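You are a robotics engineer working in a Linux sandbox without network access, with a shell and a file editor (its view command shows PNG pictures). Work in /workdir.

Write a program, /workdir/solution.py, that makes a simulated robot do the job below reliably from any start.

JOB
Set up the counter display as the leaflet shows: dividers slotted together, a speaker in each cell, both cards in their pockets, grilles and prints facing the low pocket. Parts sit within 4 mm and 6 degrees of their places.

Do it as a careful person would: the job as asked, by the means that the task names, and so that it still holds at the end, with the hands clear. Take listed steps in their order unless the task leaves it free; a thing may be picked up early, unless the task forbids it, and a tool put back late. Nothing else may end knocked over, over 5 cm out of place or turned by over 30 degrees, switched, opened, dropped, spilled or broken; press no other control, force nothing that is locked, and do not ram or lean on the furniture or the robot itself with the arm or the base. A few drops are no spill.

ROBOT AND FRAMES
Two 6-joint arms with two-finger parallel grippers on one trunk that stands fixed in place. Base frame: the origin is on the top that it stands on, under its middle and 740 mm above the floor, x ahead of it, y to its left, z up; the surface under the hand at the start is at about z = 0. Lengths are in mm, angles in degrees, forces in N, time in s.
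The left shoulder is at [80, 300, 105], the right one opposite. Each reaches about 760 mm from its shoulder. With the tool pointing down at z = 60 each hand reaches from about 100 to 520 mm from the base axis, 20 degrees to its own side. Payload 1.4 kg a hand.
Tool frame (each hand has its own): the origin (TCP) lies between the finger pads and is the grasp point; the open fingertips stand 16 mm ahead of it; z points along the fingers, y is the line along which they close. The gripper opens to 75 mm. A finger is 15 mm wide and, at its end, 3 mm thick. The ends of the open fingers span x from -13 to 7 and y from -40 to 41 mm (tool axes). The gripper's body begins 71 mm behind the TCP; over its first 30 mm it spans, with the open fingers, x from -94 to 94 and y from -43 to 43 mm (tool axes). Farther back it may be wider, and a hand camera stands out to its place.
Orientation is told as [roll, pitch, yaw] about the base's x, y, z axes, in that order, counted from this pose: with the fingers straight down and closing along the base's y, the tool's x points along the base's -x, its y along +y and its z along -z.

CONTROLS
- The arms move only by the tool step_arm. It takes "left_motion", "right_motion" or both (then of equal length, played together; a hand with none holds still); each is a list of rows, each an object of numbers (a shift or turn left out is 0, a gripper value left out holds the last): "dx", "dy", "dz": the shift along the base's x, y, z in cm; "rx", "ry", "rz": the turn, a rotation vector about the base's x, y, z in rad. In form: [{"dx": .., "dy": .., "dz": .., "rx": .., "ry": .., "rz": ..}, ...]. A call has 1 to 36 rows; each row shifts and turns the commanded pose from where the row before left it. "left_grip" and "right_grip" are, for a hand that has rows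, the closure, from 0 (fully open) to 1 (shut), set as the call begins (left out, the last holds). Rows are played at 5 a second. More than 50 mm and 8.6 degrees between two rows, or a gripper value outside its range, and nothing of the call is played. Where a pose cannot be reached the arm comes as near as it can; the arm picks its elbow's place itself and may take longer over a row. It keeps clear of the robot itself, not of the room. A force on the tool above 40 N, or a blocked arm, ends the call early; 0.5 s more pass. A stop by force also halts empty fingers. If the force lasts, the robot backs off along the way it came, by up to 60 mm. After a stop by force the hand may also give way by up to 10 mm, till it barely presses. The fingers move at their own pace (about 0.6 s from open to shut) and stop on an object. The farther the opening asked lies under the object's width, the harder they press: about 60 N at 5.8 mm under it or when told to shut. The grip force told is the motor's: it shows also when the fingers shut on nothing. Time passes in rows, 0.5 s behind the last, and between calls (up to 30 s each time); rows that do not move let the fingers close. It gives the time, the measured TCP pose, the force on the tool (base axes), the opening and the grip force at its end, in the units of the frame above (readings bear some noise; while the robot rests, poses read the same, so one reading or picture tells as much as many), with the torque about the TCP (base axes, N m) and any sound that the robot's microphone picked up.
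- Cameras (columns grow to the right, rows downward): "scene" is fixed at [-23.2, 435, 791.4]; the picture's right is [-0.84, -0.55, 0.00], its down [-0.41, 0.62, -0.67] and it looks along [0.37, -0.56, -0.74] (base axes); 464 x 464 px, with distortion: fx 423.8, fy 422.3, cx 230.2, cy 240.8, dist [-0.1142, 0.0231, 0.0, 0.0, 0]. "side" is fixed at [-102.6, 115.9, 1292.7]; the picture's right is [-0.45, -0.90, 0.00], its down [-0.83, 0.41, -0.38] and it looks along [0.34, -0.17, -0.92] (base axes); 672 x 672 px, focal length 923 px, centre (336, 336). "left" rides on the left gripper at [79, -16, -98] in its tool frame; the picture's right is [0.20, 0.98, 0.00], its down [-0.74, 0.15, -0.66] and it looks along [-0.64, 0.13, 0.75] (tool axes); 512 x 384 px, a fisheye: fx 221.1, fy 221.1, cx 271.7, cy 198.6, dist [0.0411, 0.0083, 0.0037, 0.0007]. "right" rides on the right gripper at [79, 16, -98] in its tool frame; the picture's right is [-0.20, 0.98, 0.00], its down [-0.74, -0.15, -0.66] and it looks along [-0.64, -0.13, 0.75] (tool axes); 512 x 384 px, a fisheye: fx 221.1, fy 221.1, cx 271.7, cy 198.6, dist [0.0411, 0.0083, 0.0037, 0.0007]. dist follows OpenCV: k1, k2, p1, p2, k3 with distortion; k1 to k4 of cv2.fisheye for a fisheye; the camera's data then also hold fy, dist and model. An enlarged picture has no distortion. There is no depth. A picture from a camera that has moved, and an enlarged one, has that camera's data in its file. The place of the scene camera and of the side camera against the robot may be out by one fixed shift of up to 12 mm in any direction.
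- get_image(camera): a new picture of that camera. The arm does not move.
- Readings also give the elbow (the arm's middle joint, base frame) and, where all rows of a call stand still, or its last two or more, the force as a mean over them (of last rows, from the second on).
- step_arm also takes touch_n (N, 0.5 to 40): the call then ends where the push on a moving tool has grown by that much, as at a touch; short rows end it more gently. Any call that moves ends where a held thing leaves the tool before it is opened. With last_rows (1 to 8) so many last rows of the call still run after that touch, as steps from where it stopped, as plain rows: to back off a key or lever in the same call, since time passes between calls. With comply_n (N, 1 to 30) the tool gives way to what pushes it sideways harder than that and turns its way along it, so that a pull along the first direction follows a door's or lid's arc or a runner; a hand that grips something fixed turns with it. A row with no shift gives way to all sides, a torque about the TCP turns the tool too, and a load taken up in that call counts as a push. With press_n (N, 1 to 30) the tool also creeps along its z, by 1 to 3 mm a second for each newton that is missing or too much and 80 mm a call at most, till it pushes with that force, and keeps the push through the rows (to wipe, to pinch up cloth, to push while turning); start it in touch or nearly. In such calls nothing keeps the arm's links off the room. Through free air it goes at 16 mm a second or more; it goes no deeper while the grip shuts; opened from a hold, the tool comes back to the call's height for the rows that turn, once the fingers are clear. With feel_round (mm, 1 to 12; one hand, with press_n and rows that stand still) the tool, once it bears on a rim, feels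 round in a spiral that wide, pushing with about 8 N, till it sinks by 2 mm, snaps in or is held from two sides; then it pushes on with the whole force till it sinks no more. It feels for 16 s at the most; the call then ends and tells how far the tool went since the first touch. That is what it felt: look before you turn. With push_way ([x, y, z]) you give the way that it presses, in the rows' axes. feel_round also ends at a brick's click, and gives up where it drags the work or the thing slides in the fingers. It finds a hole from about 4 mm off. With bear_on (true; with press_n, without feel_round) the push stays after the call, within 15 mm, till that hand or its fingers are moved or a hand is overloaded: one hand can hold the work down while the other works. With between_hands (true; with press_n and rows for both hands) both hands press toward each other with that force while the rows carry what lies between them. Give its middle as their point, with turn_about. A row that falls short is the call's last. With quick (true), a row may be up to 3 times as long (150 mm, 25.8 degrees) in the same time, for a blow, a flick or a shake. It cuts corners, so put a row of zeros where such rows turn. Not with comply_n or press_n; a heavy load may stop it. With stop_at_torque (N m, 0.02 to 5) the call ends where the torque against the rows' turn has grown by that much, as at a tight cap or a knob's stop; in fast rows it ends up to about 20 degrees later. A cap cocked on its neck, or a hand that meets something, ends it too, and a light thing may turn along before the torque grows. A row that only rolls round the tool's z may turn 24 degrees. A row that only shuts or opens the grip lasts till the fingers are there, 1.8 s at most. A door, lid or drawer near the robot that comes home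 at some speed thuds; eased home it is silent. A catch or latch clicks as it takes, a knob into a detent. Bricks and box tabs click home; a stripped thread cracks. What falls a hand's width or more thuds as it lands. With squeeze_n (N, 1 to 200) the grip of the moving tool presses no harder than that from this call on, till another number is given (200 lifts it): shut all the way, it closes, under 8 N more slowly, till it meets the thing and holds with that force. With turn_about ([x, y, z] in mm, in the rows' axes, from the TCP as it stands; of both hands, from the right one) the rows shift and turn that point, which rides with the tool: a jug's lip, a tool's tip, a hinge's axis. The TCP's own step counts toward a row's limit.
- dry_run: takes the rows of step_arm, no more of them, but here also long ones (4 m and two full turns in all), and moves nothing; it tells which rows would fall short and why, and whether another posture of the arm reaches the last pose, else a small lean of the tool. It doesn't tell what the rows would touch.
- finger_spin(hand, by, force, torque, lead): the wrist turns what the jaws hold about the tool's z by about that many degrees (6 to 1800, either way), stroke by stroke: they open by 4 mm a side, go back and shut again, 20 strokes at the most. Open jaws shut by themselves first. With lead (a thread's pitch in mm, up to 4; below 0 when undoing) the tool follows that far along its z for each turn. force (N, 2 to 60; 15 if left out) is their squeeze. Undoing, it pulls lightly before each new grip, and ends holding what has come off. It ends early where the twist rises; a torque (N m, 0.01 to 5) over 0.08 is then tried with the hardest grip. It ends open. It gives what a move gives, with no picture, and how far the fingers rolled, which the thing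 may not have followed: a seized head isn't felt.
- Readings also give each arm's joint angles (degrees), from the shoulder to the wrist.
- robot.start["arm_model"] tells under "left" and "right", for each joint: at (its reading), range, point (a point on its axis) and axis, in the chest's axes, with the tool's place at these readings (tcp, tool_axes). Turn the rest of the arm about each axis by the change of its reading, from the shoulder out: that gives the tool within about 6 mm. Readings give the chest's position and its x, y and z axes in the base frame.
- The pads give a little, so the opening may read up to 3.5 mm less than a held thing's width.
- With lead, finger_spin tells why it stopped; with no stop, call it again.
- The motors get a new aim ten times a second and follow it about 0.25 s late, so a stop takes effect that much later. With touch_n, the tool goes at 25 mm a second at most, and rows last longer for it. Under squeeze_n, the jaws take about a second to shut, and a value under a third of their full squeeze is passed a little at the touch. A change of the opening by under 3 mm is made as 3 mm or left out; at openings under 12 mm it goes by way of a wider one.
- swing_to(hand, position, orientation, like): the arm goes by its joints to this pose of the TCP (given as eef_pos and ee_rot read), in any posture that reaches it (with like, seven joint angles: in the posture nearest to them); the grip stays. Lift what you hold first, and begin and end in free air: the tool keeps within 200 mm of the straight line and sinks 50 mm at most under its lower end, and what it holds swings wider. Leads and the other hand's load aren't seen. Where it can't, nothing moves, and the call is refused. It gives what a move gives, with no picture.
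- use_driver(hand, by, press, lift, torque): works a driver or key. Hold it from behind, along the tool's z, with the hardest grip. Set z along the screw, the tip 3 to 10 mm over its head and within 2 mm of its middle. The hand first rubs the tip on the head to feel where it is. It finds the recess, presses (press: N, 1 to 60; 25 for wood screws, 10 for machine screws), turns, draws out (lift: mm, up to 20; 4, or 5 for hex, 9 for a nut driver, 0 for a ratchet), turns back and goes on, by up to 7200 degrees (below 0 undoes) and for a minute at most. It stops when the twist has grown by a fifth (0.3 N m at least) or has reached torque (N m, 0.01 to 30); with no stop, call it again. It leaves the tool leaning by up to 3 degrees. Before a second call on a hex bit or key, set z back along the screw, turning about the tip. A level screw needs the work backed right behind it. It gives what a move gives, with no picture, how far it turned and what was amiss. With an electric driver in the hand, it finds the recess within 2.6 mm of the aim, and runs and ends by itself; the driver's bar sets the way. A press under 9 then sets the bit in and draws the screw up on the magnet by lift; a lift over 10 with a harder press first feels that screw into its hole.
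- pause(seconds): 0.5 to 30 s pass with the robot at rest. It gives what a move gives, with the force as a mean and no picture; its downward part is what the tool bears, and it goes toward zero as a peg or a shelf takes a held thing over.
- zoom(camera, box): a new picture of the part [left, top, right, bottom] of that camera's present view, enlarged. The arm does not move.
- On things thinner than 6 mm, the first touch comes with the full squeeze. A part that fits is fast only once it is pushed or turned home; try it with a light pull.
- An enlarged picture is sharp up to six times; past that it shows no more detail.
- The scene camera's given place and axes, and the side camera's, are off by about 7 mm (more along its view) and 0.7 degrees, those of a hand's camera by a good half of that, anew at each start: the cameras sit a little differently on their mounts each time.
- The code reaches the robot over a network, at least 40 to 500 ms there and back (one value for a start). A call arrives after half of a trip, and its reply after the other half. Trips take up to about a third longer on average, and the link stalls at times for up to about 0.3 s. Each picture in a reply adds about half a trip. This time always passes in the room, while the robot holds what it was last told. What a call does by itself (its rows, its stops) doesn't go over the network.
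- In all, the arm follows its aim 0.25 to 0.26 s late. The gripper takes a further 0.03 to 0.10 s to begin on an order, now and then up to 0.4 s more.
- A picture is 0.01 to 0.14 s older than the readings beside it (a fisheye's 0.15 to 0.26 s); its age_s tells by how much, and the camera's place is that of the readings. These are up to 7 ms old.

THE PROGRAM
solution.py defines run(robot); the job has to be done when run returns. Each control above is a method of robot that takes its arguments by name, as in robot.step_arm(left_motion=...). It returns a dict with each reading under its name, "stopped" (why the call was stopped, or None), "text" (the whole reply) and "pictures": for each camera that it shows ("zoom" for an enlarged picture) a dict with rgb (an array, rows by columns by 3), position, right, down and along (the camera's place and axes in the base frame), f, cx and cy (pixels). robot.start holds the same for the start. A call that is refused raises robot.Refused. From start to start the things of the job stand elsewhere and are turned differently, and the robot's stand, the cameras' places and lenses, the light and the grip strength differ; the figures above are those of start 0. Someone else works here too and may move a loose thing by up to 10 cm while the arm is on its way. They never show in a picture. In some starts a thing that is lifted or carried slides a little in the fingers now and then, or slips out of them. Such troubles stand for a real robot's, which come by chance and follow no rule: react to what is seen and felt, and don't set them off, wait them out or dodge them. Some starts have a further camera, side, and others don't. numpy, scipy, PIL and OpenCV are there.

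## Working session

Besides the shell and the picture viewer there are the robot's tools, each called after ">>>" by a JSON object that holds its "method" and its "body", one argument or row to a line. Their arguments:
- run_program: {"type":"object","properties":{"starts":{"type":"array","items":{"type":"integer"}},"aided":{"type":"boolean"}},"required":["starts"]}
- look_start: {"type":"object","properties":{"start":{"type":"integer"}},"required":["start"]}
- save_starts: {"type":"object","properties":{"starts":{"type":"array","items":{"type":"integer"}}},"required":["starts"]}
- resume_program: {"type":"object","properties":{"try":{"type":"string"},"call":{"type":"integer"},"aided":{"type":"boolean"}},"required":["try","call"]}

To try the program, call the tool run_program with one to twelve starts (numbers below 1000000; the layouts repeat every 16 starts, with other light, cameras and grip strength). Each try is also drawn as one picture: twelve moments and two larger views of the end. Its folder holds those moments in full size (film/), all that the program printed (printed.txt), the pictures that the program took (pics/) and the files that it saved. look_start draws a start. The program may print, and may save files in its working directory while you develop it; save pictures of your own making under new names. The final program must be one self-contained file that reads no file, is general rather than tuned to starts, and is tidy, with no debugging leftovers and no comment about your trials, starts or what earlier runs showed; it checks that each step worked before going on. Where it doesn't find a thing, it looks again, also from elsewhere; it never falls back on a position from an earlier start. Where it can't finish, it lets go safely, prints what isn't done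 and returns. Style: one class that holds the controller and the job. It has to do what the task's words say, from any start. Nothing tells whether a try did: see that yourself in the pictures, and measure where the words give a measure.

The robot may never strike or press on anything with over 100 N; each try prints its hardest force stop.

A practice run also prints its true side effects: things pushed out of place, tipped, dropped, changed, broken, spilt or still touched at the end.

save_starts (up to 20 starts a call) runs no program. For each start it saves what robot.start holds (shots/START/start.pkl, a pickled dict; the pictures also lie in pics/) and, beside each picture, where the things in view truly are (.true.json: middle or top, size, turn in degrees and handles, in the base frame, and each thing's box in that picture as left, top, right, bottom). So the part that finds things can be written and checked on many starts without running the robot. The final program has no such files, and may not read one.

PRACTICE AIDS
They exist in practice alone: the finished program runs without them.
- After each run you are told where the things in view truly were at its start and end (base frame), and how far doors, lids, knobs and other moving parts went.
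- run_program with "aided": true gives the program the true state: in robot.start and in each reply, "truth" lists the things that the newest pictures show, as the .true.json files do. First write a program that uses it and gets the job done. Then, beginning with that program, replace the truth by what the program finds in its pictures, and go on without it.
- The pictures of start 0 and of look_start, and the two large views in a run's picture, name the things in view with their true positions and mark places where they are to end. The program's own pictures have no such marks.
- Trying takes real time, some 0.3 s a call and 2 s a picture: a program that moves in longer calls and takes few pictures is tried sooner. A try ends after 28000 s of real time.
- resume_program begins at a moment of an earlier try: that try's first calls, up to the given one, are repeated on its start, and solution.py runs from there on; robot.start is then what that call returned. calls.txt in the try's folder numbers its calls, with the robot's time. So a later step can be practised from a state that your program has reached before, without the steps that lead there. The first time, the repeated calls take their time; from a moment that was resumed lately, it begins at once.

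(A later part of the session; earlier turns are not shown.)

```bash
cd /workdir && cat src/c_vision.py src/d_parts.py
```

```text
# ---------------------------------------------------------------- pictures

BACKDROP = (75, 105, 85)
FIT_FLOOR = np.diag([.08, .08, .08, .04, .04, .04]) ** 2


def camera_pose(picture):
    return frame(picture['right'], picture['down'], picture['along'], picture['position'])


def project(view, points):
    """Pixels of points in the camera's frame."""
    return points[..., :2] / np.maximum(points[..., 2], norm(points, axis=-1) / 5)[..., None] * view.f + view.centre


def rays_of(view, pixels):
    rays = np.c_[(pixels - view.centre) / view.f, np.ones(len(pixels))]
    return rays / norm(rays, axis=1)[:, None]


def in_view(view, points, pixels):
    return ((points[..., 2] > .42 * norm(points, axis=-1)) & (pixels > 3).all(-1)
            & (pixels < np.array(view.image.shape[1::-1]) - 4).all(-1))


def sample(image, pixels):
    return cv2.remap(image, np.float32(pixels), None, cv2.INTER_LINEAR, borderMode=cv2.BORDER_REPLICATE)


def likeness(seen, paint):
    """From 0 to 1: how well seen colours go with a paint, in any shade and under a mild colour cast."""
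    a, b = np.log(seen + 12.), np.log(np.asarray(paint) + 12.)
    light = a.mean(-1) - b.mean(-1)
    a, b = a - a.mean(-1, keepdims=True), b - b.mean(-1, keepdims=True)
    depth = norm(b, axis=-1)
    along = (a * b).sum(-1) / (depth + 1e-6) - depth
    across = np.maximum(((a - b) ** 2).sum(-1) - along ** 2, 0)
    return np.exp(-.5 * ((light / .55) ** 2 + (along / (.13 + .3 * depth)) ** 2 + across / (.12 + .06 * depth) ** 2))


def paint_judge(view, model, others):
    """A function that tells, from 0 to 1, how well the picture shows the model's paints at poses in the camera's frame."""
    pixels = np.stack(np.meshgrid(*(np.arange(0, n, 4) for n in view.image.shape[1::-1])), -1)
    depth = cast(others, rays_of(view, pixels.reshape(-1, 2)), view.up)[0].reshape(pixels.shape[:2])
    depth = cv2.erode(np.float32(np.minimum(depth, 1e4)), np.ones((3, 3)))
    maps = {paint: np.float32(likeness(view.image, .8 * np.array(paint))) for paint in model.spots}

    def judge(poses, blur):
        total = weight = seen = facing = 0
        for paint, (spots, normals) in model.spots.items():
            points = apply(poses, spots)
            reach, pixels = norm(points, axis=-1), project(view, points)
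            front = np.maximum(-((normals @ poses[:, :3, :3].swapaxes(1, 2)) * points).sum(-1) / reach, 0)
            shown = front * in_view(view, points, pixels) * (sample(depth, pixels / 4) > reach - 15)
            match = (shown * sample(cv2.GaussianBlur(maps[paint], (0, 0), blur), pixels)).sum(1) / (shown.sum(1) + 1e-6)
            w = np.minimum(shown.sum(1), len(spots) / 10)
            total, weight, seen, facing = total + w * np.log(match + .03), weight + w, seen + shown.sum(1), facing + front.sum(1)
        return np.exp(total / (weight + 1e-6)) * np.clip(2.5 * seen / (facing + 1e-6) - .6, 0, 1)

    return judge, maps[next(iter(maps))] * (depth > 5000).repeat(4, 0).repeat(4, 1)[:len(view.image), :view.image.shape[1]]


def search(view, camera, model, rests, others, allowed):
    """The likeliest world poses of a model, as (score, pose), that lies in one of its rests at any place and turn."""
    rng, count = np.random.default_rng(0), 5000
    judge, marks = paint_judge(view, model, others)
    rows, columns = np.nonzero(marks > .35)
    if len(rows) < 30:
        return []
    spots = next(iter(model.spots.values()))[0]
    i = rng.integers(len(rows), size=4 * count)
    rays = rays_of(view, np.c_[columns[i], rows[i]]) @ camera[:3, :3].T
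    poses = turn('z', rng.uniform(0, 360, len(i))) @ rests[rng.integers(len(rests), size=len(i))]
    spot = np.einsum('nij,nj->ni', poses[:, :3, :3], spots[rng.integers(len(spots), size=len(i))]) + poses[:, :3, 3]
    poses[:, :3, 3] += camera[:3, 3] + rays * ((spot[:, 2] - camera[2, 3]) / np.minimum(rays[:, 2], -.01))[:, None] - spot
    poses = poses[(rays[:, 2] < -.1) & allowed(poses)][:count]
    if not len(poses):
        return []
    back, size = inv(camera), norm(model.points, axis=1).max()
    for keep, mm, blur in ((80, 9, 2.5), (50, 6, 1.5), (30, 3, 1.), (20, 1.5, .7)):
        poses = poses[np.argsort(-judge(back @ poses, blur))[:keep]]
        steps = rng.normal(0, mm, (3, len(poses), 20)) * (np.arange(20) > 0)
        trials = turn('z', np.degrees(steps[2] / size)) @ poses[:, None]
        trials[..., :3, 3] = poses[:, None, :3, 3] + np.stack([steps[0], steps[1], 0 * steps[0]], -1)
        scores = judge(back @ trials.reshape(-1, 4, 4), blur).reshape(-1, 20)
        poses, scores = trials[np.arange(len(poses)), scores.argmax(1)], scores.max(1)
    found = []
    for k in np.argsort(-scores):
        if all(norm(T[:3, 3] - poses[k, :3, 3]) > 25 or angle_between(T, poses[k]) > 25 for _, T in found):
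            found.append((scores[k], poses[k]))
    return found


def outline(view, model, T, others):
    """The model's edge points that the view should show, with the paints two pixels to either side."""
    points = apply(T, model.points)
    front1, front2 = (((n @ T[:3, :3].T) * points).sum(1) < 0 for n in (model.n1, model.n2))
    sharp = (model.n1 * model.n2).sum(1) < .75
    i = np.flatnonzero(((front1 != front2) | (front1 & sharp)) & in_view(view, points, project(view, points)))
    reach, pixels = norm(points[i], axis=1), project(view, points[i])
    tangent = project(view, points[i] + model.along[i] @ T[:3, :3].T) - pixels
    length, scale = norm(tangent, axis=1), view.f / points[i, 2]
    normal = tangent[:, ::-1] * (1, -1) / (length[:, None] + 1e-9)
    steps = np.array([0 * scale, .12 * scale, -.12 * scale, 2 + 0 * scale, -2 + 0 * scale])[..., None]
    near, paints = cast([(model, T)] + others, rays_of(view, (pixels + steps * normal).reshape(-1, 2)), view.up)
    near, paints = near.reshape(5, -1), paints.reshape(5, -1, 3)
    filled = np.where(np.isnan(paints), BACKDROP, paints)
    step = norm(filled[1] - filled[2], axis=1)
    alone = step + 10 > 1.5 * np.maximum(norm(filled[1] - filled[3], axis=1), norm(filled[2] - filled[4], axis=1))
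    strong = np.isnan(paints[1:3, :, 0]).any(0) | (step > 18 + .25 * norm(filled[1:3], axis=2).min(0))
    beside = near[1:3].min(0) - reach
    keep = (length > .12 * scale) & (near[0] > reach - .3) & (beside > -3) & (beside < 5) & alone & (strong | ~model.seam[i])
    return Rec(points=model.points[i[keep]], pixels=pixels[keep], normal=normal[keep], strong=strong[keep],
               paints=paints[3:, keep], scale=scale[keep])


def agreement(view, model, T, others):
    """From 0 to 1: how much of the model's worst paint the picture shows where it should."""
    shares, around = [], cv2.blur(view.image, (11, 11))
    for spots, _ in model.spots.values():
        points = apply(T, spots)
        reach, pixels = norm(points, axis=1), project(view, points)
        near, paint = cast([(model, T)] + others, points / reach[:, None], view.up)
        shown = (near > reach - .5) & in_view(view, points, pixels)
        seen, bleed = (sample(image, pixels[None])[0] for image in (view.image, around))
        shares.append((np.sum(likeness(seen, .8 * paint + .2 * bleed)[shown] > .12) + 3) / (shown.sum() + 3))
    return min(shares)


def slopes(view, edge, T):
    """How far each edge point moves along its normal, in pixels, for a twist of the model."""
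    points = apply(T, edge.points)
    pixels = project(view, points)
    G = np.stack([((project(view, points + .01 * e) - pixels) * edge.normal).sum(1) * 100 for e in T[:3, :3].T], 1)
    return np.hstack([G, np.radians(np.cross(edge.points, G))])


def candidates(view, edge, reach, count=5):
    """For each edge point the best steps in the picture along its normal: their offsets and their merits."""
    step = .5 if reach < 12 else 1.
    s = np.arange(-int(reach) - 4, int(reach) + 4.1, step)
    line = edge.pixels[:, None] + edge.normal[:, None] * s[:, None]
    tangent = edge.normal[:, None, ::-1] * (1, -1)
    profile = sum(sample(view.image, line + tangent * k) for k in (-2, -.7, .7, 2)) / 4
    rise = norm(gaussian_filter1d(profile, .8 / step, axis=1, order=1), axis=2) / step
    middle = rise[:, 1:-1]
    rows, k = np.nonzero((middle >= rise[:, :-2]) & (middle > rise[:, 2:]) & (middle > 1.5) & (np.abs(s[1:-1]) <= reach))
    k += 1
    gap = int(2 / step)
    seen = profile[rows, k + gap], profile[rows, k - gap]
    merit = rise[rows, k] / (rise[rows, k] + 2 + .04 * profile[rows, k].mean(1))
    for colour, across, paint, other in zip(seen, seen[::-1], edge.paints[:, rows], edge.paints[::-1, rows]):
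        match = np.maximum(likeness(colour, paint), likeness(colour, .8 * paint + .2 * across))
        merit *= .03 + np.where(np.isnan(match), 1 - .7 * likeness(colour, other), match)
    low, top, high = (rise[rows, k + j] for j in (-1, 0, 1))
    offsets, merits = np.zeros((2,) + rise.shape)
    offsets[rows, k], merits[rows, k] = s[k] + step * .5 * (low - high) / (low - 2 * top + high), np.nan_to_num(merit)
    best = np.argsort(-merits, axis=1)[:, :count]
    return np.take_along_axis(offsets, best, 1), np.take_along_axis(merits, best, 1)


def fit(view, model, prior, spread, others, start=None):
    """The model's pose in the camera's frame, from a prior pose with the covariance `spread` of its twist.

    It looks for edges up to some 15 mm from `start`. It gives the pose, the twist of it that the edges
    alone would add, its covariance, and the share of edges found; None if too few edges should show.
    """
    T, stiff, rng = prior if start is None else start, inv(spread), np.random.default_rng(0)
    for turn_number in range(6):
        edge = outline(view, model, T, others)
        if edge.strong.sum() < 20:
            return None
        J = slopes(view, edge, T)
        if turn_number == 0:
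            cloud = inv(stiff + J.T @ J / (2 + 3 * edge.scale.mean()) ** 2 / len(J) + np.diag([0, 0, 0, 1, 1, 1]) / 8 ** 2)
        wobble = np.sqrt(np.percentile(((J @ cloud) * J).sum(1), 90))
        last = wobble < 1.2 or turn_number == 5
        offsets, merits = candidates(view, edge, np.clip(3 * wobble, 3, 70))
        merits *= np.where(edge.strong, 1, .5)[:, None]
        pull = untwist(inv(prior) @ T)
        use = np.arange(0, len(J), 1 if last else 1 + len(J) // 400)
        tries = np.zeros((1, 6)) if last else np.vstack([np.zeros(6), rng.normal(size=(23, 6)) @ np.linalg.cholesky(cloud).T])
        blurs = [1.5, 1., .8, .6, .6] if last else np.repeat(np.geomspace(max(wobble / 1.5, 1.5), max(wobble / 10, .8), 5), 3)
        for blur in blurs:
            miss = offsets[use] - (tries @ J[use].T)[..., None]
            near = merits[use] * np.exp(-.5 * (miss / blur) ** 2)
            total = near.sum(2) + .03
            weight = min(1, 150 / len(use)) / (blur ** 2 + (.08 * edge.scale[use]) ** 2)
            info = (J[use].T * (weight * near.sum(2) / total)[:, None]) @ J[use]
            slope = (weight * (near * miss).sum(2) / total) @ J[use]
            score = np.log(total).sum(1) * min(1, 150 / len(use)) - .5 * (((tries + pull) @ stiff) * (tries + pull)).sum(1)
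            steps = np.linalg.solve(info + stiff, (slope - (tries + pull) @ stiff)[..., None])[..., 0]
            tries += steps
        T = T @ twist(tries[score.argmax()])
        if last:
            found = (merits * (np.abs(miss[0]) < .8 + .15 * edge.scale[:, None])).max(1) > .06
            spread = inv(info[0] + 1e-3 * np.eye(6))
            return Rec(pose=T, offset=spread @ (slope[0] - info[0] @ steps[0]), spread=6 * spread + FIT_FLOOR,
                       share=found[edge.strong].mean(), paint=agreement(view, model, T, others), count=int(edge.strong.sum()))
        cloud = cloud * max(.05 if wobble > 4 else 0, (.9 / wobble) ** 2)


# ---------------------------------------------------------------- the parts and their places

TILTS = (0, 10, 20, 30, 40, 50, 60, 75, 90, 120, 150)
HALF_TURNS = turn('z', np.array([0, 180]))
ON_ANY_SIDE = np.array([EYE, turn('x', 90), turn('x', -90), turn('y', 90), turn('y', -90)])


def grasps_on(model, across, tips):
    """Tool poses in a part's frame. The fingers close along y of `across`; their tips are at (x, z, cost)."""
    width = np.abs(across[:3, 1]) @ (model.hi - model.lo)
    grasps = []
    for (x, z, cost), tilt, flip in itertools.product(tips, sorted({180, *TILTS, *(-t for t in TILTS)}), (0, 180)):
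        G = across @ shift(x, 0, z) @ turn('y', tilt) @ turn('z', flip) @ DOWN @ shift(z=-TIP)
        palm = np.vstack([palm_balls(hand)[:16] for hand in SIDE])
        if ((distance_to(model, apply(G, palm[:, :3])) > palm[:, 3]).all()
                and distance_to(model, apply(G, (0, 0, TIP - 7))) < 0 < distance_to(model, apply(G, (0, 0, TIP - 48)))):
            grasps.append((G, width, cost))
    return grasps


def kind(model, grasps, rests=EYE[None], alike=EYE[None]):
    """A kind of part: how it may be held, may rest on the table, and may be turned without looking different."""
    lo, hi = model.lo, model.hi
    grid = [np.linspace(a, b, 2 + int((b - a) / 25)) for a, b in zip(lo, hi)]
    corners = np.array(list(itertools.product(*zip(lo, hi))))
    poses, widths, costs = map(np.array, zip(*grasps)) if grasps else (None,) * 3
    return Rec(model=model, grasps=poses, widths=widths, costs=costs, rests=shift(z=-apply(rests, corners)[..., 2].min(1)) @ rests, alike=alike,
               balls=np.array([(*p, 0) for p in itertools.product(*grid)]), feet=corners[::2])


def strip_kind(model, xs, zs, lever, **more):
    return kind(model, grasps_on(model, EYE, [(x, z, (x / lever) ** 2) for x in sorted({*xs, *(-x for x in xs)}) for z in zs]), **more)


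def speaker_kind(paint):
    model = speaker_shape(paint)
    tips = [(0, 31, 0), (0, 39.5, .3), (0, 44, .6)]
    return kind(model, grasps_on(model, EYE, tips) + grasps_on(model, turn('z', 90), [(x, z, c + .4) for x, z, c in tips]), ON_ANY_SIDE)


KINDS = {
    'tray': kind(tray_shape(), []),
    'rack': kind(rack_shape(), []),
    'leaflet': Rec(model=leaflet_shape(), rests=turn('x', -29)[None]),
    'long divider': strip_kind(divider_shape(110, (-35.75, 35.75), True, WHITE), (0, 15, 60, 95), (16,), 20, alike=HALF_TURNS),
    'short divider': strip_kind(divider_shape(57.5, (0,), False, BROWN), (14, 24, 44), (16,), 25, alike=HALF_TURNS),
    'header card': strip_kind(card_shape(100, [(65, 135, ORANGE), (0, 65, NAVY)]), (0, 40, 80), (25, 70, 110), 50),
    'price card': strip_kind(card_shape(45, [(0, 36, GOLD)]), (0, 32), (12, 27), 30),
    **{colour + ' speaker': speaker_kind(paint) for colour, paint in PAINTS.items()}}

IN_RACK = {'header card': shift(0, 48, 6), 'price card': shift(65, -16, 6), 'long divider': shift(0, 16, 6),
           'short divider 1': shift(-71, -48, 6), 'short divider 2': shift(71, -48, 6)}
SPEAKERS = [f'{colour} speaker {k}' for colour in PAINTS for k in (1, 2)]


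def place(kind_name, pose, depth, entry, aside, gape, release=EYE):
    """A place in the tray. Its part is let go at `release` from its pose, and is then `depth` below the rim.

    The part comes in from `entry` above that, and on its way down keeps `aside` (along the tray's y) of taller things.
    To let go, the fingers open by `gape`.
    """
    return Rec(kind=kind_name, pose=pose, release=pose @ release, depth=depth, entry=entry, aside=aside, gape=gape, part=None)


def steps():
    """The places, by the leaflet's steps."""
    return [[place('long divider', shift(z=FLOOR), 26, 60, 0, 15)],
            [place('short divider', shift(x, 0, FLOOR) @ turn('z', 90), 26, 60, -3, 15) for x in (-35.75, 35.75)],
            *([place(colour + ' speaker', shift(x, y, FLOOR), 28, 82, -3, 4) for colour, x in zip(PAINTS, (-71.8, 0, 71.8))]
              for y in (29.8, -29.8)),
            [place('header card', shift(0, 63.2, FLOOR), 38, 56, 14, 15)],
            [place('price card', shift(0, -63.2, FLOOR), 8, 50, -14, 4.5, shift(z=10) @ turn('x', 6) @ shift(z=-4))]]


def air_stops(model):
    """Poses between the arms at which a part may change hands."""
    x, y, z, yaw, pitch = np.array(list(itertools.product((210, 290, 370), (-80, 0, 80), (190, 260), range(0, 360, 30), (-45, 0, 45)))).T
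    return shift(x, y, z) @ turn('z', yaw) @ turn('y', pitch) @ shift(*-(model.lo + model.hi) / 2)


def hands_apart(giver, given, taken):
    """The room between the two hands for each pair of grasps on one part."""
    a, b = (np.vstack([finger_balls(10)[::3], palm_balls(hand)]) for hand in (giver, OTHER[giver]))
    theirs, radii = apply(taken, b[:, :3]).reshape(-1, 3), np.tile(b[:, 3], len(taken))
    return np.array([((cdist(apply(G, a[:, :3]), theirs) - a[:, 3:]).min(0) - radii).reshape(len(taken), -1).min(1) for G in given])


def barrier(margin, enough):
    """A cost that is nothing for enough margin, and endless for none."""
    return np.where(margin > 0, np.maximum(enough / np.maximum(margin, 1e-3) - 1, 0), np.inf)
```

```bash
cd /workdir && cat src/e_filter.py src/f_motion.py
```

```text
# ---------------------------------------------------------------- the controller and the job

# Standard deviations: per joint, or of x, y, z and the turns about them.
JOINT_ZERO = (2, 2, 2, 2, 2, 2)
JOINT_PLAY = np.array([.12, .15, .15, .2, .2, .2])
ANYWHERE = (40, 40, .3, .1, .1, 20)
NUDGED = (5, 5, 0, 0, 0, 3)
SETTLED = (1, 1, 2, 1, 1, 1.5)
GRIPPED = (2.5, .3, 2.5, 1.2, 3, .7)

PLAY_SPAN = np.array([2, 10, 10, 10, 10, 10])
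FRICTION = np.array([.2, .55, .45, .3, .3, .3])
BACKLASH = np.array([.16, 0, 0, 0, 0, 0])
HAND_ZOOM = [110, 0, 410, 300]


class DisplayJob:
    """The controller and the job. A step that goes wrong raises RuntimeError, and is then planned anew."""

    def __init__(self, robot):
        self.robot, self.steps = robot, steps()
        self.x, self.P, self.nodes, self.arms = np.zeros(0), np.zeros((0, 0)), {}, {}
        pictures = robot.start['pictures']
        for hand in SIDE:
            T = read_pose(robot.start, hand)
            self.arms[hand] = Rec(read=ik(hand, T), command=T, slack=np.zeros(6), opening=robot.start[hand + '_grip_width'],
                                  zero=self.grow(JOINT_ZERO), play=self.grow(JOINT_PLAY), load=None, grasp=None)
            self.add(hand + ' camera', hand, inv(T) @ camera_pose(pictures[hand]), (2.5, 2.5, 4, .4, .4, .4))
            self.add(hand + ' fingers', hand, EYE, (.2, .1, .2, .1, .1, .1))
        self.fixed = {camera: [0, 0, *p['rgb'].shape[1::-1]] for camera, p in pictures.items() if camera not in SIDE}
        for camera in self.fixed:
            self.add(camera + ' camera', None, camera_pose(pictures[camera]), (7, 7, 12, .7, .7, .7))
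        self.things = ['tray', 'rack', *IN_RACK, 'leaflet', *SPEAKERS]
        for name in self.things:
            self.add(name, *(('rack', IN_RACK[name], (2, .3, .2, .3, .1, .2)) if name in IN_RACK else (None, None, ANYWHERE)))

    # ------------------------------------------------------------ what is where

    def grow(self, sigmas):
        """Adds six unknowns to the filter."""
        block = slice(len(self.x), len(self.x) + 6)
        self.x, self.P = np.pad(self.x, (0, 6)), np.pad(self.P, (0, 6))
        self.P[block, block] = np.diag(sigmas) ** 2
        return block

    def add(self, name, parent, base, sigmas):
        """A node stands at base, times a twist in the filter, in its parent's frame. Without a base it is lost."""
        self.nodes[name] = Rec(parent=parent, base=base, block=self.grow(sigmas), kind=KINDS.get(name.rstrip(' 12')), fallen=False)

    def put(self, name, parent, base, sigmas):
        node = self.nodes[name]
        node.parent, node.base = parent, base
        self.x[node.block] = self.P[node.block] = self.P[:, node.block] = 0
        self.loosen(name, sigmas)

    def doubt(self, name, sigmas):
        """The covariance of a node's twist for moves along its parent's axes. A held thing turns about the fingertips."""
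        node = self.nodes[name]
        A = adjoint(inv(node.base) @ shift(*((0, 0, TIP - 5) if node.parent in SIDE else node.base[:3, 3])))
        return A @ np.diag(sigmas) ** 2 @ A.T

    def loosen(self, name, sigmas):
        block = self.nodes[name].block
        self.P[block, block] += self.doubt(name, sigmas)

    def joints(self, hand):
        arm = self.arms[hand]
        return arm.read + arm.slack + self.x[arm.zero] + self.x[arm.play]

    def locate(self, name):
        """The world pose of a node or a hand, and how its twist in the world depends on the filter's unknowns."""
        if name is None or name in SIDE:
            J = np.zeros((6, len(self.x)))
            if name is None:
                return EYE, J
            frames, s = links(name, self.joints(name)), SIDE[name]
            axes = [adjoint(F)[:, k] * sign for F, k, sign in zip(frames, (5, 4, 4, 4, 3, 5), (s, 1, 1, 1, -s, -s))]
            J[:, self.arms[name].zero] = J[:, self.arms[name].play] = np.transpose(axes)
            return frames[-1], J
        node = self.nodes[name]
        T, J = self.locate(node.parent)
        T = T @ node.base @ twist(self.x[node.block])
        J[:, node.block] = adjoint(T)
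        return T, J

    def pose(self, name, seen_from=None):
        return inv(self.locate(seen_from)[0]) @ self.locate(name)[0]

    def relative(self, camera, name):
        """A thing's pose in a camera's frame, how its twist depends on the unknowns, and that twist's covariance."""
        (C, by_camera), (T, by_thing) = self.locate(camera), self.locate(name)
        H = adjoint(inv(T)) @ (by_thing - by_camera)
        return inv(C) @ T, H, H @ self.P @ H.T

    def known(self, name):
        node = self.nodes.get(name)
        return node is None or node.base is not None and self.known(node.parent)

    def contents(self, name):
        return [thing for thing in self.things if self.nodes[thing].parent == name]

    def model(self, name):
        node = self.nodes[name]
        return node.kind.model if node.kind else fingers_shape(round(max(self.arms[node.parent].opening, 0), 1))

    def bodies(self, skip=(), hands=SIDE):
        """The shapes and world poses of all known things and of the robot."""
        names = [*self.things, *(hand + ' fingers' for hand in hands)]
        bodies = [(self.model(name), self.pose(name)) for name in names if name not in skip and self.known(name)]
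        for hand in hands:
            frames = links(hand, self.joints(hand))
            bodies += [(PALM, frames[-1])] + [(limb, frames[k]) for k, limb in LIMBS.items()]
        return bodies + [(TRUNK, EYE)]

    def note_joints(self, hand, read):
        """The part of a joint's error that is not constant is forgotten as the joint turns."""
        arm = self.arms[hand]
        keep = np.exp(-np.abs(read - arm.read) / PLAY_SPAN)
        self.x[arm.play] *= keep
        self.P[arm.play] *= keep[:, None]
        self.P[:, arm.play] *= keep
        self.P[arm.play, arm.play] += np.diag(JOINT_PLAY ** 2 * (1 - keep ** 2))
        arm.slack, arm.read = np.clip(arm.slack - read + arm.read, -BACKLASH, BACKLASH), read

    def surprise(self, view, name, found):
        """The squared Mahalanobis distance of a fitted pose from the expected one."""
        T, _, spread = self.relative(view.camera, name)
        miss = found.offset - untwist(inv(found.pose) @ T)
        return miss @ np.linalg.solve(spread + found.spread, miss)

    def update(self, view, name, found):
        before = self.x.copy()
        for _ in range(3):
            T, H, spread = self.relative(view.camera, name)
            gain = self.P @ H.T @ inv(spread + found.spread)
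            self.x = before + gain @ (found.offset - untwist(inv(found.pose) @ T) - H @ (before - self.x))
        P = self.P - gain @ H @ self.P
        self.P = (P + P.T) / 2

    # ------------------------------------------------------------ seeing

    def picture(self, camera):
        picture = self.robot.zoom(camera=camera, box=self.fixed.get(camera, HAND_ZOOM))['pictures']['zoom']
        if camera in SIDE:
            self.note_joints(camera, ik(camera, camera_pose(picture) @ inv(self.nodes[camera + ' camera'].base)))
        return Rec(camera=camera + ' camera', image=np.asarray(picture['rgb'], np.float32), f=picture['f'],
                   centre=np.array([picture['cx'], picture['cy']]) - .5, up=self.pose(camera + ' camera')[2, :3])

    def others(self, view, skip):
        back = inv(self.pose(view.camera))
        return [(model, back @ T) for model, T in self.bodies(skip)]

    def track(self, view, name):
        """Fits a thing near where it should be. Tells whether it is there, or None if the view can't show it."""
        parent = self.nodes[name].parent
        leeway = GRIPPED if parent in SIDE else SETTLED if parent else NUDGED
        prior, _, spread = self.relative(view.camera, name)
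        model, others = self.model(name), self.others(view, [name])
        found = fit(view, model, prior, spread + self.doubt(name, leeway) / 100, others)
        if found is None:
            return None
        if parent is None and np.trace(spread[:3, :3]) > 7 ** 2:
            return False
        if found.share < .9 and name in self.things:
            wider = fit(view, model, prior, spread + self.doubt(name, leeway), others)
            if wider and wider.share > found.share + .03:
                found = wider
        if found.share < .72 or found.paint < .25:
            return False
        if name in self.things and self.surprise(view, name, found) > 30:
            self.loosen(name, leeway)
        if self.surprise(view, name, found) > 60:
            return False
        self.update(view, name, found)
        return True

    def hunt(self, view, name):
        """Searches a whole picture for a thing that rests on the table, with all that it holds."""
        node, group = self.nodes[name], [name, *self.contents(name)]
        members = [(self.model(thing), EYE if thing == name else self.nodes[thing].base) for thing in group]
        model = joined(members[1:] + members[:1] if name == 'rack' else members) if group[1:] else self.model(name)
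        taken = [(self.model(t), self.pose(t)) for t in self.things if t not in group and self.known(t) and not self.nodes[t].parent]

        def allowed(poses):
            middle = apply(poses, node.kind.model.points.mean(0))
            free = [distance_to(other, apply(inv(T), middle)) > 15 for other, T in taken]
            return np.all([middle[:, 0] > 0, middle[:, 0] < 750, np.abs(middle[:, 1]) < 560, *free], 0)

        camera, others = self.pose(view.camera), self.others(view, group)
        by_camera, best = self.locate(view.camera)[1], None
        for score, T in search(view, camera, model, node.kind.rests[:None if node.fallen else 1], others, allowed)[:3]:
            H, A = adjoint(inv(T)) @ by_camera, adjoint(inv(T) @ shift(*T[:3, 3]))
            spread, found = H @ self.P @ H.T + A @ np.diag(ANYWHERE) ** 2 @ A.T, None
            for _ in range(3 * (score > .25)):
                found = fit(view, model, inv(camera) @ T, spread, others, found and found.pose)
                if not found:
                    break
                merit = found.share + (found.paint + score) / 3
                if found.share > .78 and found.paint > .4 and found.count > 80 and (not best or merit > best[0]):
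                    best = merit, T, found
                if not .35 < found.share < .87:
                    break
        if best:
            if node.parent or not self.known(name) or self.surprise(view, name, best[2]) > 30:
                self.put(name, None, best[1], ANYWHERE)
            self.update(view, name, best[2])
        return bool(best)

    # ------------------------------------------------------------ moving

    def rows_to(self, arm, poses):
        """Rows that take the commanded pose through these poses, rounded as the robot rounds them."""
        rows = []
        for T in poses:
            move = T[:3, 3] - arm.command[:3, 3]
            spin = Rotation.from_matrix(T[:3, :3] @ arm.command[:3, :3].T).as_rotvec()
            count = 1 + int(max(norm(move) / 47, norm(spin) / .145))
            row = np.r_[np.round(move / count / 10, 2), np.round(spin / count, 4)]
            rows += [dict(zip(('dx', 'dy', 'dz', 'rx', 'ry', 'rz'), row.tolist()))] * count
            self.nudge(arm, count * np.r_[row[:3] * 10, np.degrees(row[3:])])
        return rows

    @staticmethod
    def nudge(arm, step):
        """Shifts the commanded pose, and turns it about the TCP, along the base's axes."""
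        position = arm.command[:3, 3]
        arm.command = shift(*position) @ twist(step) @ shift(*-position) @ arm.command

    def play(self, hand, rows, **options):
        for first in range(0, len(rows), 36):
            reply = self.robot.step_arm(**{hand + '_motion': rows[first:first + 36]}, **options)
            for side, arm in self.arms.items():
                self.note_joints(side, ik(side, read_pose(reply, side)))
                arm.opening = reply[side + '_grip_width']
            if reply['stopped'] or 'out of reach' in reply['text']:
                self.arms[hand].command = read_pose(reply, hand)
                raise RuntimeError(f'the {hand} arm was stopped: {reply["stopped"] or "out of reach"}')

    def follow(self, hand, path, speed=175, free=True, **options):
        """Moves through true joint angles. Each joint is led by its friction, and a free move corrects what is left."""
        arm, here = self.arms[hand], self.joints(hand)
        if not np.isfinite(path).all():
            raise RuntimeError(f'the {hand} arm cannot reach its aim')
        error, slack, aims = here - arm.read - arm.slack, arm.slack, []
        for q in path:
            A, B = fk(hand, here), fk(hand, q)
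            length = max(norm(B[:3, 3] - A[:3, 3]), 5 * angle_between(A, B), 5 * np.abs(q - here).max())
            way = np.clip((q - here) / .15, -1, 1)
            slack = slack - way * BACKLASH - np.abs(way) * slack
            aims += list(np.linspace(here, q, 2 + int(length * 5 / speed))[1:] - error - slack + way * FRICTION)
            here = q
        self.play(hand, self.rows_to(arm, fk(hand, np.array(aims + aims[-1:]))), **options)
        if np.abs(way[0]) == 1:
            arm.slack = slack
        wanted, reached = fk(hand, here - error - slack), fk(hand, arm.read)
        miss = np.r_[reached[:3, 3] - wanted[:3, 3], untwist(reached @ inv(wanted))[3:]]
        if free:
            self.nudge(arm, np.clip(.5 * miss, -3, 3))
        return miss

    def glide(self, hand, *poses, **options):
        """Moves the tool along straight lines."""
        path, here = [], self.pose(hand)
        for T in poses:
            path += list(ik(hand, between(here, T, 1 + int(norm(T[:3, 3] - here[:3, 3]) / 25))))
            here = T
        return self.follow(hand, np.array(path), **options)

    def grip(self, hand, opening):
        """Opens the fingers so far, or shuts them at 0."""
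        self.play(hand, [{'dz': 0.}] * 3, **{hand + '_grip': float(np.clip(1 - opening / 75, 0, 1))})

    def route(self, hand, goal, opening):
        """Joint angles that lead to the goal, well clear of all things and of whatever else is low on the table."""
        arm, start, rng = self.arms[hand], self.joints(hand), np.random.default_rng(0)
        bodies, load = self.bodies([arm.load], [OTHER[hand]]), None
        if arm.load:
            balls = self.nodes[arm.load].kind.balls
            load = np.c_[apply(self.pose(arm.load, hand), balls[:, :3]), balls[:, 3]]
        ends = np.array([start, goal])
        tips, least = fk(hand, ends)[:, :3, 3], np.minimum(*room(hand, ends, opening, bodies, load, 55)) - 2

        def clear(q):
            need = np.minimum((least + .2 * cdist(fk(hand, q)[:, :3, 3], tips)).min(1), 25)
            return np.minimum(*room(hand, q, opening, bodies, load, 55)) >= need

        def steps_between(a, b):
            return np.linspace(a, b, 2 + int(np.abs(b - a) @ (9, 9, 7, 5, 4, 3) / 15))

        if clear(steps_between(start, goal)).all():
            return ends[1:]
        for scatter in (10, 25, 40):
            share = np.clip(rng.uniform(-.3, 1.3, (200, 1)), 0, 1)
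            nodes = start + share * (goal - start) + rng.normal(0, scatter, (200, 6)) * rng.uniform(.2, 1, (200, 1))
            nodes = np.vstack([ends, nodes[(self.margin(hand, nodes) > 3) & clear(nodes)]])
            lengths, checked = cdist(nodes * (3, 3, 2, 1.5, 1, 1), nodes * (3, 3, 2, 1.5, 1, 1)) + 20, set()
            for _ in range(300):
                total, onward = dijkstra(lengths, False, 1, True)
                if np.isinf(total[0]):
                    break
                path = [0]
                while path[-1] != 1:
                    path.append(onward[path[-1]])
                for a, b in zip(path, path[1:]):
                    if (a, b) not in checked and not clear(steps_between(nodes[a], nodes[b])).all():
                        lengths[a, b] = lengths[b, a] = np.inf
                        break
                    checked.add((a, b))
                else:
                    return nodes[path[1:]]
        raise RuntimeError(f'the {hand} arm finds no free way')

    def travel(self, hand, T, opening=None):
        """Takes the tool to a pose by a free way. Empty fingers take the opening on the way."""
        arm, goal = self.arms[hand], ik(hand, T)
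        if self.margin(hand, goal) < 0:
            raise RuntimeError(f'the {hand} arm cannot reach its aim')
        options = {} if opening is None or arm.load else {hand + '_grip': 1 - opening / 75}
        self.follow(hand, self.route(hand, goal, max(arm.opening, opening or 0)), **options)

    def park(self, hand):
        T = looking(hand, -20, 220, 240, 25)
        if norm(self.pose(hand)[:3, 3] - T[:3, 3]) > 40:
            self.travel(hand, T)
```

```bash
cd /workdir && cat src/g_plan.py src/h_job.py
```

```text
    # ------------------------------------------------------------ planning

    def margin(self, hand, q):
        """Degrees left to the nearest joint stop, both truly and as the robot reads its joints."""
        return np.minimum(joint_room(q), joint_room(q - self.x[self.arms[hand].zero]))

    def reach_costs(self, hand, T):
        return barrier(self.margin(hand, ik(hand, T)) - 1.5, 7)

    def grasp_costs(self, hand, name, T, grasps, openings, lift, snug):
        """What it costs to hold a part at T with each grasp, with the ways in and out; `lift` is the part's way.

        Where it is `snug`, the fingers need next to no room.
        """
        held = T @ grasps
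        poses = np.array([held, standoff(held), lift @ held])
        costs = self.reach_costs(hand, poses).max(0) + (1 + held[:, 2, 2]) * 2
        bodies = self.bodies([name], [])
        for opening in np.unique(openings):
            i = np.flatnonzero(np.isfinite(costs) & (openings == opening))
            if len(i):
                q = ik(hand, poses[:, i])
                q = np.concatenate([q[:1] + share * (q[1:] - q[:1]) for share in (.15, .5, 1)] + [q[:1]])
                fingers, rest = (d.reshape(len(q), -1).min(0) for d in room(hand, q.reshape(-1, 6), opening, bodies))
                costs[i] += (barrier(fingers + 2, 3) if snug else barrier(fingers, 4)) + barrier(rest + 1, 7)
        return costs

    def pick_costs(self, hand, name):
        kind = self.nodes[name].kind
        return self.grasp_costs(hand, name, self.pose(name), kind.grasps, np.minimum(kind.widths + 17, 75), self.lift(name), False)

    def lift(self, name):
        """The move that takes a part clear of what it stands in or among."""
        return shift(z=55 if self.nodes[name].parent == 'rack' else 75)

    def at_place(self, place, height=0, aside=0):
        return self.pose('tray') @ shift(y=aside) @ place.release @ shift(z=height)

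    def table_stops(self, name):
        """Poses at which a speaker may stand on the way: on the table between the arms, with room all round."""
        spots = np.array([(x, y, 30) for x in range(170, 420, 60) for y in range(-200, 340, 60)], float)
        spots = spots[spots[:, 1] > self.pose('rack')[1, 3] + 100]
        free = np.all([distance_to(model, apply(inv(T), spots)) > 75 for model, T in self.bodies([name], [])], 0)
        return (shift(*spots[free, :2].T)[:, None] @ turn('z', np.arange(0, 360, 30))).reshape(-1, 4, 4)

    def plan(self, name, places, most_stops):
        """The next move on the cheapest way of a part into one of the places, or None.

        That is a grasp to pick it with or, once it is held, a place or a stop to take it to.
        """
        kind, holder = self.nodes[name].kind, self.nodes[name].parent
        grasps, widths, levers = kind.grasps, kind.widths, kind.costs
        if holder in SIDE:
            k = self.arms[holder].grasp
            grasps, widths, levers = np.concatenate([grasps, [self.pose(holder, name)]]), np.r_[widths, widths[k]], np.r_[levers, levers[k]]
            first = {hand: np.where((np.arange(len(grasps)) == len(grasps) - 1) & (hand == holder), 0, np.inf) for hand in SIDE}
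        else:
            first = {hand: self.pick_costs(hand, name) for hand in SIDE}
        ends = [(place, A) for place in places if name.startswith(place.kind) for A in kind.alike]
        last = {hand: levers + np.array([self.grasp_costs(hand, name, self.at_place(place) @ A, grasps, widths,
                                                          self.at_place(place, place.entry, place.aside) @ inv(self.at_place(place)), True)
                                         for place, A in ends]) for hand in SIDE}
        onward = {hand: last[hand].min(0) for hand in SIDE}
        for hand in SIDE:
            onward[hand][len(kind.grasps):] += 0 if hand == holder else np.inf
        best, stops = Rec(cost=np.inf), None
        for count in range(most_stops + 1):
            if count:
                stops = stops or self.stop_table(name, grasps, levers)
                before, onward = onward, {hand: self.through_stops(stops, hand, onward) for hand in SIDE}
            for hand in SIDE:
                total = first[hand] + onward[hand]
                k = total.argmin()
                if total[k] < best.cost:
                    move = Rec(cost=total[k], name=name, hand=hand, grasp=k, place=None, stop=None)
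                    if holder in SIDE and count:
                        move.stop = self.choose_stop(stops, name, grasps, before)
                    elif holder in SIDE:
                        move.place, move.flip = ends[last[hand][:, k].argmin()]
                    if holder not in SIDE or move.stop or move.place:
                        best = move
            if best.cost < 10 + 8 * count:
                break
        return best if np.isfinite(best.cost) else None

    def stop_table(self, name, grasps, levers):
        """The stops for a part, the cost of each grasp at each stop, and that of each change from one grasp to another."""
        on_table = name in SPEAKERS
        poses = self.table_stops(name) if on_table else air_stops(self.model(name))
        usable = grasps[:, 2, 2] < -.45 if on_table else np.ones(len(grasps), bool)
        held = poses[:, None] @ grasps[usable]
        costs = {hand: np.full((len(poses), len(grasps)), np.inf, np.float32) for hand in SIDE}
        for hand in SIDE:
            ways = [held, standoff(held)] + [shift(z=75) @ held] * on_table
            costs[hand][:, usable] = np.max([self.reach_costs(hand, way) for way in ways], 0) + (1 + held[..., 2, 2]) * (2 if on_table else .3)
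        changes = {}
        for giver, taker in itertools.product(SIDE, SIDE):
            if on_table or giver != taker:
                apart = 0 if on_table else 2 * barrier(hands_apart(giver, grasps, grasps) - 4, 25)
                changes[giver, taker] = np.float32(5 + apart + np.minimum(levers, 9) / 10 + np.zeros((len(grasps), 1)))
                changes[giver, taker][:, len(self.nodes[name].kind.grasps):] = np.inf
        return Rec(poses=poses, costs=costs, changes=changes)

    @staticmethod
    def through_stops(stops, hand, onward):
        """The cost from each grasp of a hand on, by way of one more stop."""
        best = np.full(len(onward[hand]), np.inf)
        for (giver, taker), change in stops.changes.items():
            if giver == hand:
                for mine, theirs in zip(stops.costs[giver], stops.costs[taker] + onward[taker]):
                    i, j = np.flatnonzero(np.isfinite(mine)), np.flatnonzero(np.isfinite(theirs))
                    if len(i) and len(j):
                        best[i] = np.minimum(best[i], mine[i] + (change[i][:, j] + theirs[j]).min(1))
        return best

    def choose_stop(self, stops, name, grasps, onward):
        """The cheapest stop for the held part at which both arms have room."""
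        giver, kind = self.nodes[name].parent, self.nodes[name].kind
        options = []
        for (hand, taker), change in stops.changes.items():
            if hand == giver:
                total = stops.costs[giver][:, -1:] + change[-1] + stops.costs[taker] + onward[taker]
                options += [(total.flat[k], taker, *np.unravel_index(k, total.shape)) for k in np.argsort(total, None)[:400]]
        bodies = self.bodies([name], [])
        for cost, taker, s, k in sorted(options):
            if np.isinf(cost):
                break
            T = stops.poses[s]
            tools = {giver: T @ grasps[-1]} if taker == giver else {giver: T @ grasps[-1], taker: T @ grasps[k]}
            if name in SPEAKERS:
                fits = all(np.isfinite(self.grasp_costs(hand, name, T, grasps[[j]], np.array([75]), shift(z=75), False))
                           for hand, j in ((giver, -1), (taker, k)))
            else:
                fits = self.room_to_pass(tools, bodies + [(kind.model, T)])
            if fits:
                return Rec(pose=T, taker=taker, grasp=k)
        return None

    def room_to_pass(self, tools, bodies):
        """Whether each hand can come and go beside the other, both truly and as the robot reads its joints."""
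        for hand, T in tools.items():
            other = OTHER[hand]
            way, still = ik(hand, np.array([T, T @ shift(z=-20), standoff(T)])), ik(other, tools[other])
            if np.min(room(hand, way, 20, bodies[:-1], floor=55)) < 20 or room(hand, way, 20, bodies[-1:])[1].min() < 0:
                return False
            for share in (0, 1):
                frames = links(other, still - share * self.x[self.arms[other].zero])
                arm = [(fingers_shape(3), frames[-1]), (PALM, frames[-1])] + [(limb, frames[k]) for k, limb in LIMBS.items()]
                if np.min(room(hand, way - share * self.x[self.arms[hand].zero], 20, arm)) < 3:
                    return False
        return True

    # ------------------------------------------------------------ looking

    def look(self, camera, names):
        """Checks things in a new picture and tells for each whether it is there, or None if the view can't show it.

        A thing of the table's that is not where it should be is searched for in the whole picture.
        """
        view, there = self.picture(camera), {}
        for name in names:
            parent = self.nodes[name].parent
            if name in ('tray', 'rack') and self.known(name):
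                self.loosen(name, (.2, .2, 0, 0, 0, .1))
            if parent in SIDE and name in self.things:
                self.loosen(name, (.2, .03, .2, .05, .2, .05))
            there[name] = self.known(name) and there.get(parent) is not False and self.track(view, name)
            if there[name] is False and parent is None:
                there[name] = self.hunt(view, name)
        return there

    def near(self, point, distance):
        """The known things around a point, the holders before what they hold."""
        return [name for name in self.things if name != 'leaflet' and self.known(name)
                and distance_to(self.model(name), apply(inv(self.pose(name)), point)) < distance]

    def confirm(self, hand, wanted, around=()):
        """Looks at the things that a step depends on; they have to be there, and about where they were."""
        before = [self.pose(name) for name in wanted]
        there = self.look(hand, sorted({*wanted, *around}, key=self.things.index))
        for name, T in zip(wanted, before):
            if not there[name]:
                self.doubted.add(name)
                raise RuntimeError(f'the {name} is not seen where it should be')
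            if norm(self.pose(name)[:3, 3] - T[:3, 3]) > 15 or angle_between(self.pose(name), T) > 10:
                raise RuntimeError(f'the {name} has moved')

    def lost(self):
        return [name for name in self.things if self.nodes[name].base is None and name != 'leaflet']

    def viewpoints(self):
        for reach, height, spin in ((250, 235, 0), (300, 190, 30), (200, 200, -30)):
            for bearings in (((55, 20, -15), (60, 25, -10)), ((85,), (85,))):
                for hand, row in zip(SIDE, bearings):
                    yield from ((hand, looking(hand, bearing, reach, height, 25, spin)) for bearing in row)
            yield from ((camera, None) for camera in self.fixed)

    def survey(self, at_least=0):
        """Looks from one place after another until all things are found."""
        for count, (camera, T) in enumerate(self.viewpoints()):
            if count >= at_least and not self.lost():
                break
            if camera in SIDE:
                if self.margin(camera, ik(camera, T)) < 1:
                    continue
                self.park(OTHER[camera])
                self.travel(camera, T, 75)
            fingers = [camera + ' fingers'] if camera in SIDE and at_least else []
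            self.look(camera, fingers + sorted(self.things, key=lambda name: not self.known(name)))

    # ------------------------------------------------------------ handling

    def take(self, hand, name, k):
        """Closes the fingers on a part with its grasp number k."""
        arm, kind = self.arms[hand], self.nodes[name].kind
        G, width = kind.grasps[k], kind.widths[k]
        self.travel(hand, standoff(self.pose(name) @ G), min(width + 17, 75))
        self.confirm(hand, [name], self.near(self.pose(name)[:3, 3], 80))
        T = self.pose(name) @ G
        self.glide(hand, between(standoff(T), T, 5)[0], between(standoff(T), T, 5)[2], speed=100)
        self.confirm(hand, [name])
        if norm(self.glide(hand, self.pose(name) @ G, speed=70)[:3]) > 6:
            raise RuntimeError(f'the {hand} hand met something on its way to the {name}')
        self.grip(hand, 0)
        if not width - 4.5 < arm.opening < width + 2:
            self.grip(hand, min(width + 17, 75))
            raise RuntimeError(f'the {hand} hand did not get the {name}')
        arm.load, arm.grasp = name, k
        self.put(name, hand, inv(G), GRIPPED)

    def let_go(self, hand, gape):
        """Opens the fingers and draws them back."""
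        arm = self.arms[hand]
        self.grip(hand, self.nodes[arm.load].kind.widths[arm.grasp] + gape)
        arm.load = None
        self.glide(hand, standoff(self.pose(hand)), speed=80)

    def pick(self, move):
        lift = self.lift(move.name)
        self.park(OTHER[move.hand])
        self.take(move.hand, move.name, move.grasp)
        self.glide(move.hand, lift @ self.pose(move.hand), speed=80)
        self.confirm(move.hand, [move.name])

    def set_down(self, move):
        hand, name, T = move.hand, move.name, move.stop.pose
        self.travel(hand, shift(z=75) @ T @ self.pose(hand, name))
        self.confirm(hand, [name], self.near(T[:3, 3], 120))
        self.glide(hand, shift(z=8) @ T @ self.pose(hand, name), speed=100)
        self.glide(hand, shift(z=-4) @ T @ self.pose(hand, name), speed=30, free=False)
        self.put(name, None, T, (3, 3, .3, .1, .1, 2))
        self.let_go(hand, 20)

    def pass_over(self, move):
        giver, taker, name = move.hand, move.stop.taker, move.name
        self.park(taker)
        self.travel(giver, move.stop.pose @ self.pose(giver, name))
        self.confirm(giver, [name])
        self.take(taker, name, move.stop.grasp)
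        self.let_go(giver, 17)
        self.park(giver)
        self.confirm(taker, [name])

    def slide_header(self):
        """Draws the header card along its clips, since it leaves the gripper no room over the long divider."""
        name, kind, T = 'header card', KINDS['header card'], self.pose('header card')
        way = shift(-115 * np.sign(T[0, 0]))
        slide = shift(z=1.5) @ T @ way @ inv(T)
        costs = {hand: kind.costs / 5 + sum(self.grasp_costs(hand, name, A, kind.grasps, kind.widths + 17, B, False)
                                            for A, B in ((T, slide), (T @ way, EYE))) for hand in SIDE}
        hand = min(SIDE, key=lambda side: costs[side].min())
        if np.isinf(costs[hand].min()):
            raise RuntimeError('there is no room to slide the header card')
        self.park(OTHER[hand])
        self.take(hand, name, costs[hand].argmin())
        self.glide(hand, shift(z=1.5) @ self.pose(name) @ way @ self.pose(hand, name), speed=50, free=False)
        self.put(name, 'rack', IN_RACK[name] @ way, (3, .3, .2, .3, .1, .2))
        self.let_go(hand, 17)

    def insert(self, move):
        hand, name, place = move.hand, move.name, move.place
        kind = self.nodes[name].kind
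        around = [part for part in self.contents('tray') if part not in SPEAKERS or name not in SPEAKERS]

        def tool(height, aside=0):
            return self.at_place(place, height, aside) @ move.flip @ self.pose(hand, name)

        def feet():
            """How far the part's lower corners are from where they are to be let go."""
            return apply(inv(self.at_place(place)) @ self.pose(name) @ inv(move.flip), kind.feet) - kind.feet

        self.park(OTHER[hand])
        self.travel(hand, tool(place.entry, place.aside))
        self.confirm(hand, [name, 'tray'], around)
        self.glide(hand, tool(place.entry - 4, place.aside), tool(place.depth + 7, np.clip(place.aside, -3, 3)), tool(place.depth + 4), speed=70)
        for attempt in range(12):
            self.confirm(hand, [name, 'tray'], around)
            self.report(feet())
            if feet()[:, 2].max() < place.depth - 2.5:
                break
            if feet()[:, 2].min() < place.depth + 1 or np.abs(feet()[:, :2]).max() > (1.5 if name in SPEAKERS else .7) and attempt % 3 < 2:
                self.glide(hand, tool(place.depth + 3), speed=30)
            else:
                self.glide(hand, tool(place.depth - 6), speed=20, free=False)
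            self.report(feet())
        else:
            self.glide(hand, tool(place.entry, place.aside), speed=50)
            raise RuntimeError(f'the {name} does not go in')
        self.glide(hand, tool(-3), speed=30, free=False)
        self.confirm(hand, [name, 'tray'], around)
        self.report(feet())
        self.put(name, 'tray', place.pose @ move.flip, SETTLED)
        place.part = name
        self.let_go(hand, place.gape)
        self.confirm(hand, [name, 'tray'], around)
        self.report(untwist(inv(place.pose @ move.flip) @ self.pose(name, 'tray')))

    def report(self, a):
        pass

    # ------------------------------------------------------------ the job

    def advance(self, places):
        """Makes the next move towards filling these places."""
        names = [arm.load for arm in self.arms.values() if arm.load] or [
            name for name in self.things if self.known(name) and self.nodes[name].parent != 'tray' and any(name.startswith(p.kind) for p in places)]
        moves = [move for move in (self.plan(name, places, 0) for name in names) if move and move.cost < 10]
        header = self.nodes['header card']
        if not moves and names == ['long divider'] and self.nodes[names[0]].parent == header.parent == 'rack' and abs(header.base[0, 3]) < 50:
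            return self.slide_header()
        moves = moves or [move for move in (self.plan(name, places, 2) for name in names) if move]
        if not moves:
            raise RuntimeError(f'there is no way to bring in the {places[0].kind}')
        move = min(moves, key=lambda m: m.cost)
        (self.insert if move.place else self.pick if not move.stop else self.set_down if move.name in SPEAKERS else self.pass_over)(move)

    def build(self):
        self.doubted = set()
        for hand in SIDE:
            self.glide(hand, shift(-20, 0, 90) @ self.pose(hand) @ turn('y', -20))
        self.survey(5)
        for step in self.steps:
            while places := [place for place in step if place.part is None]:
                self.advance(places)


def run(robot):
    DisplayJob(robot).build()
```

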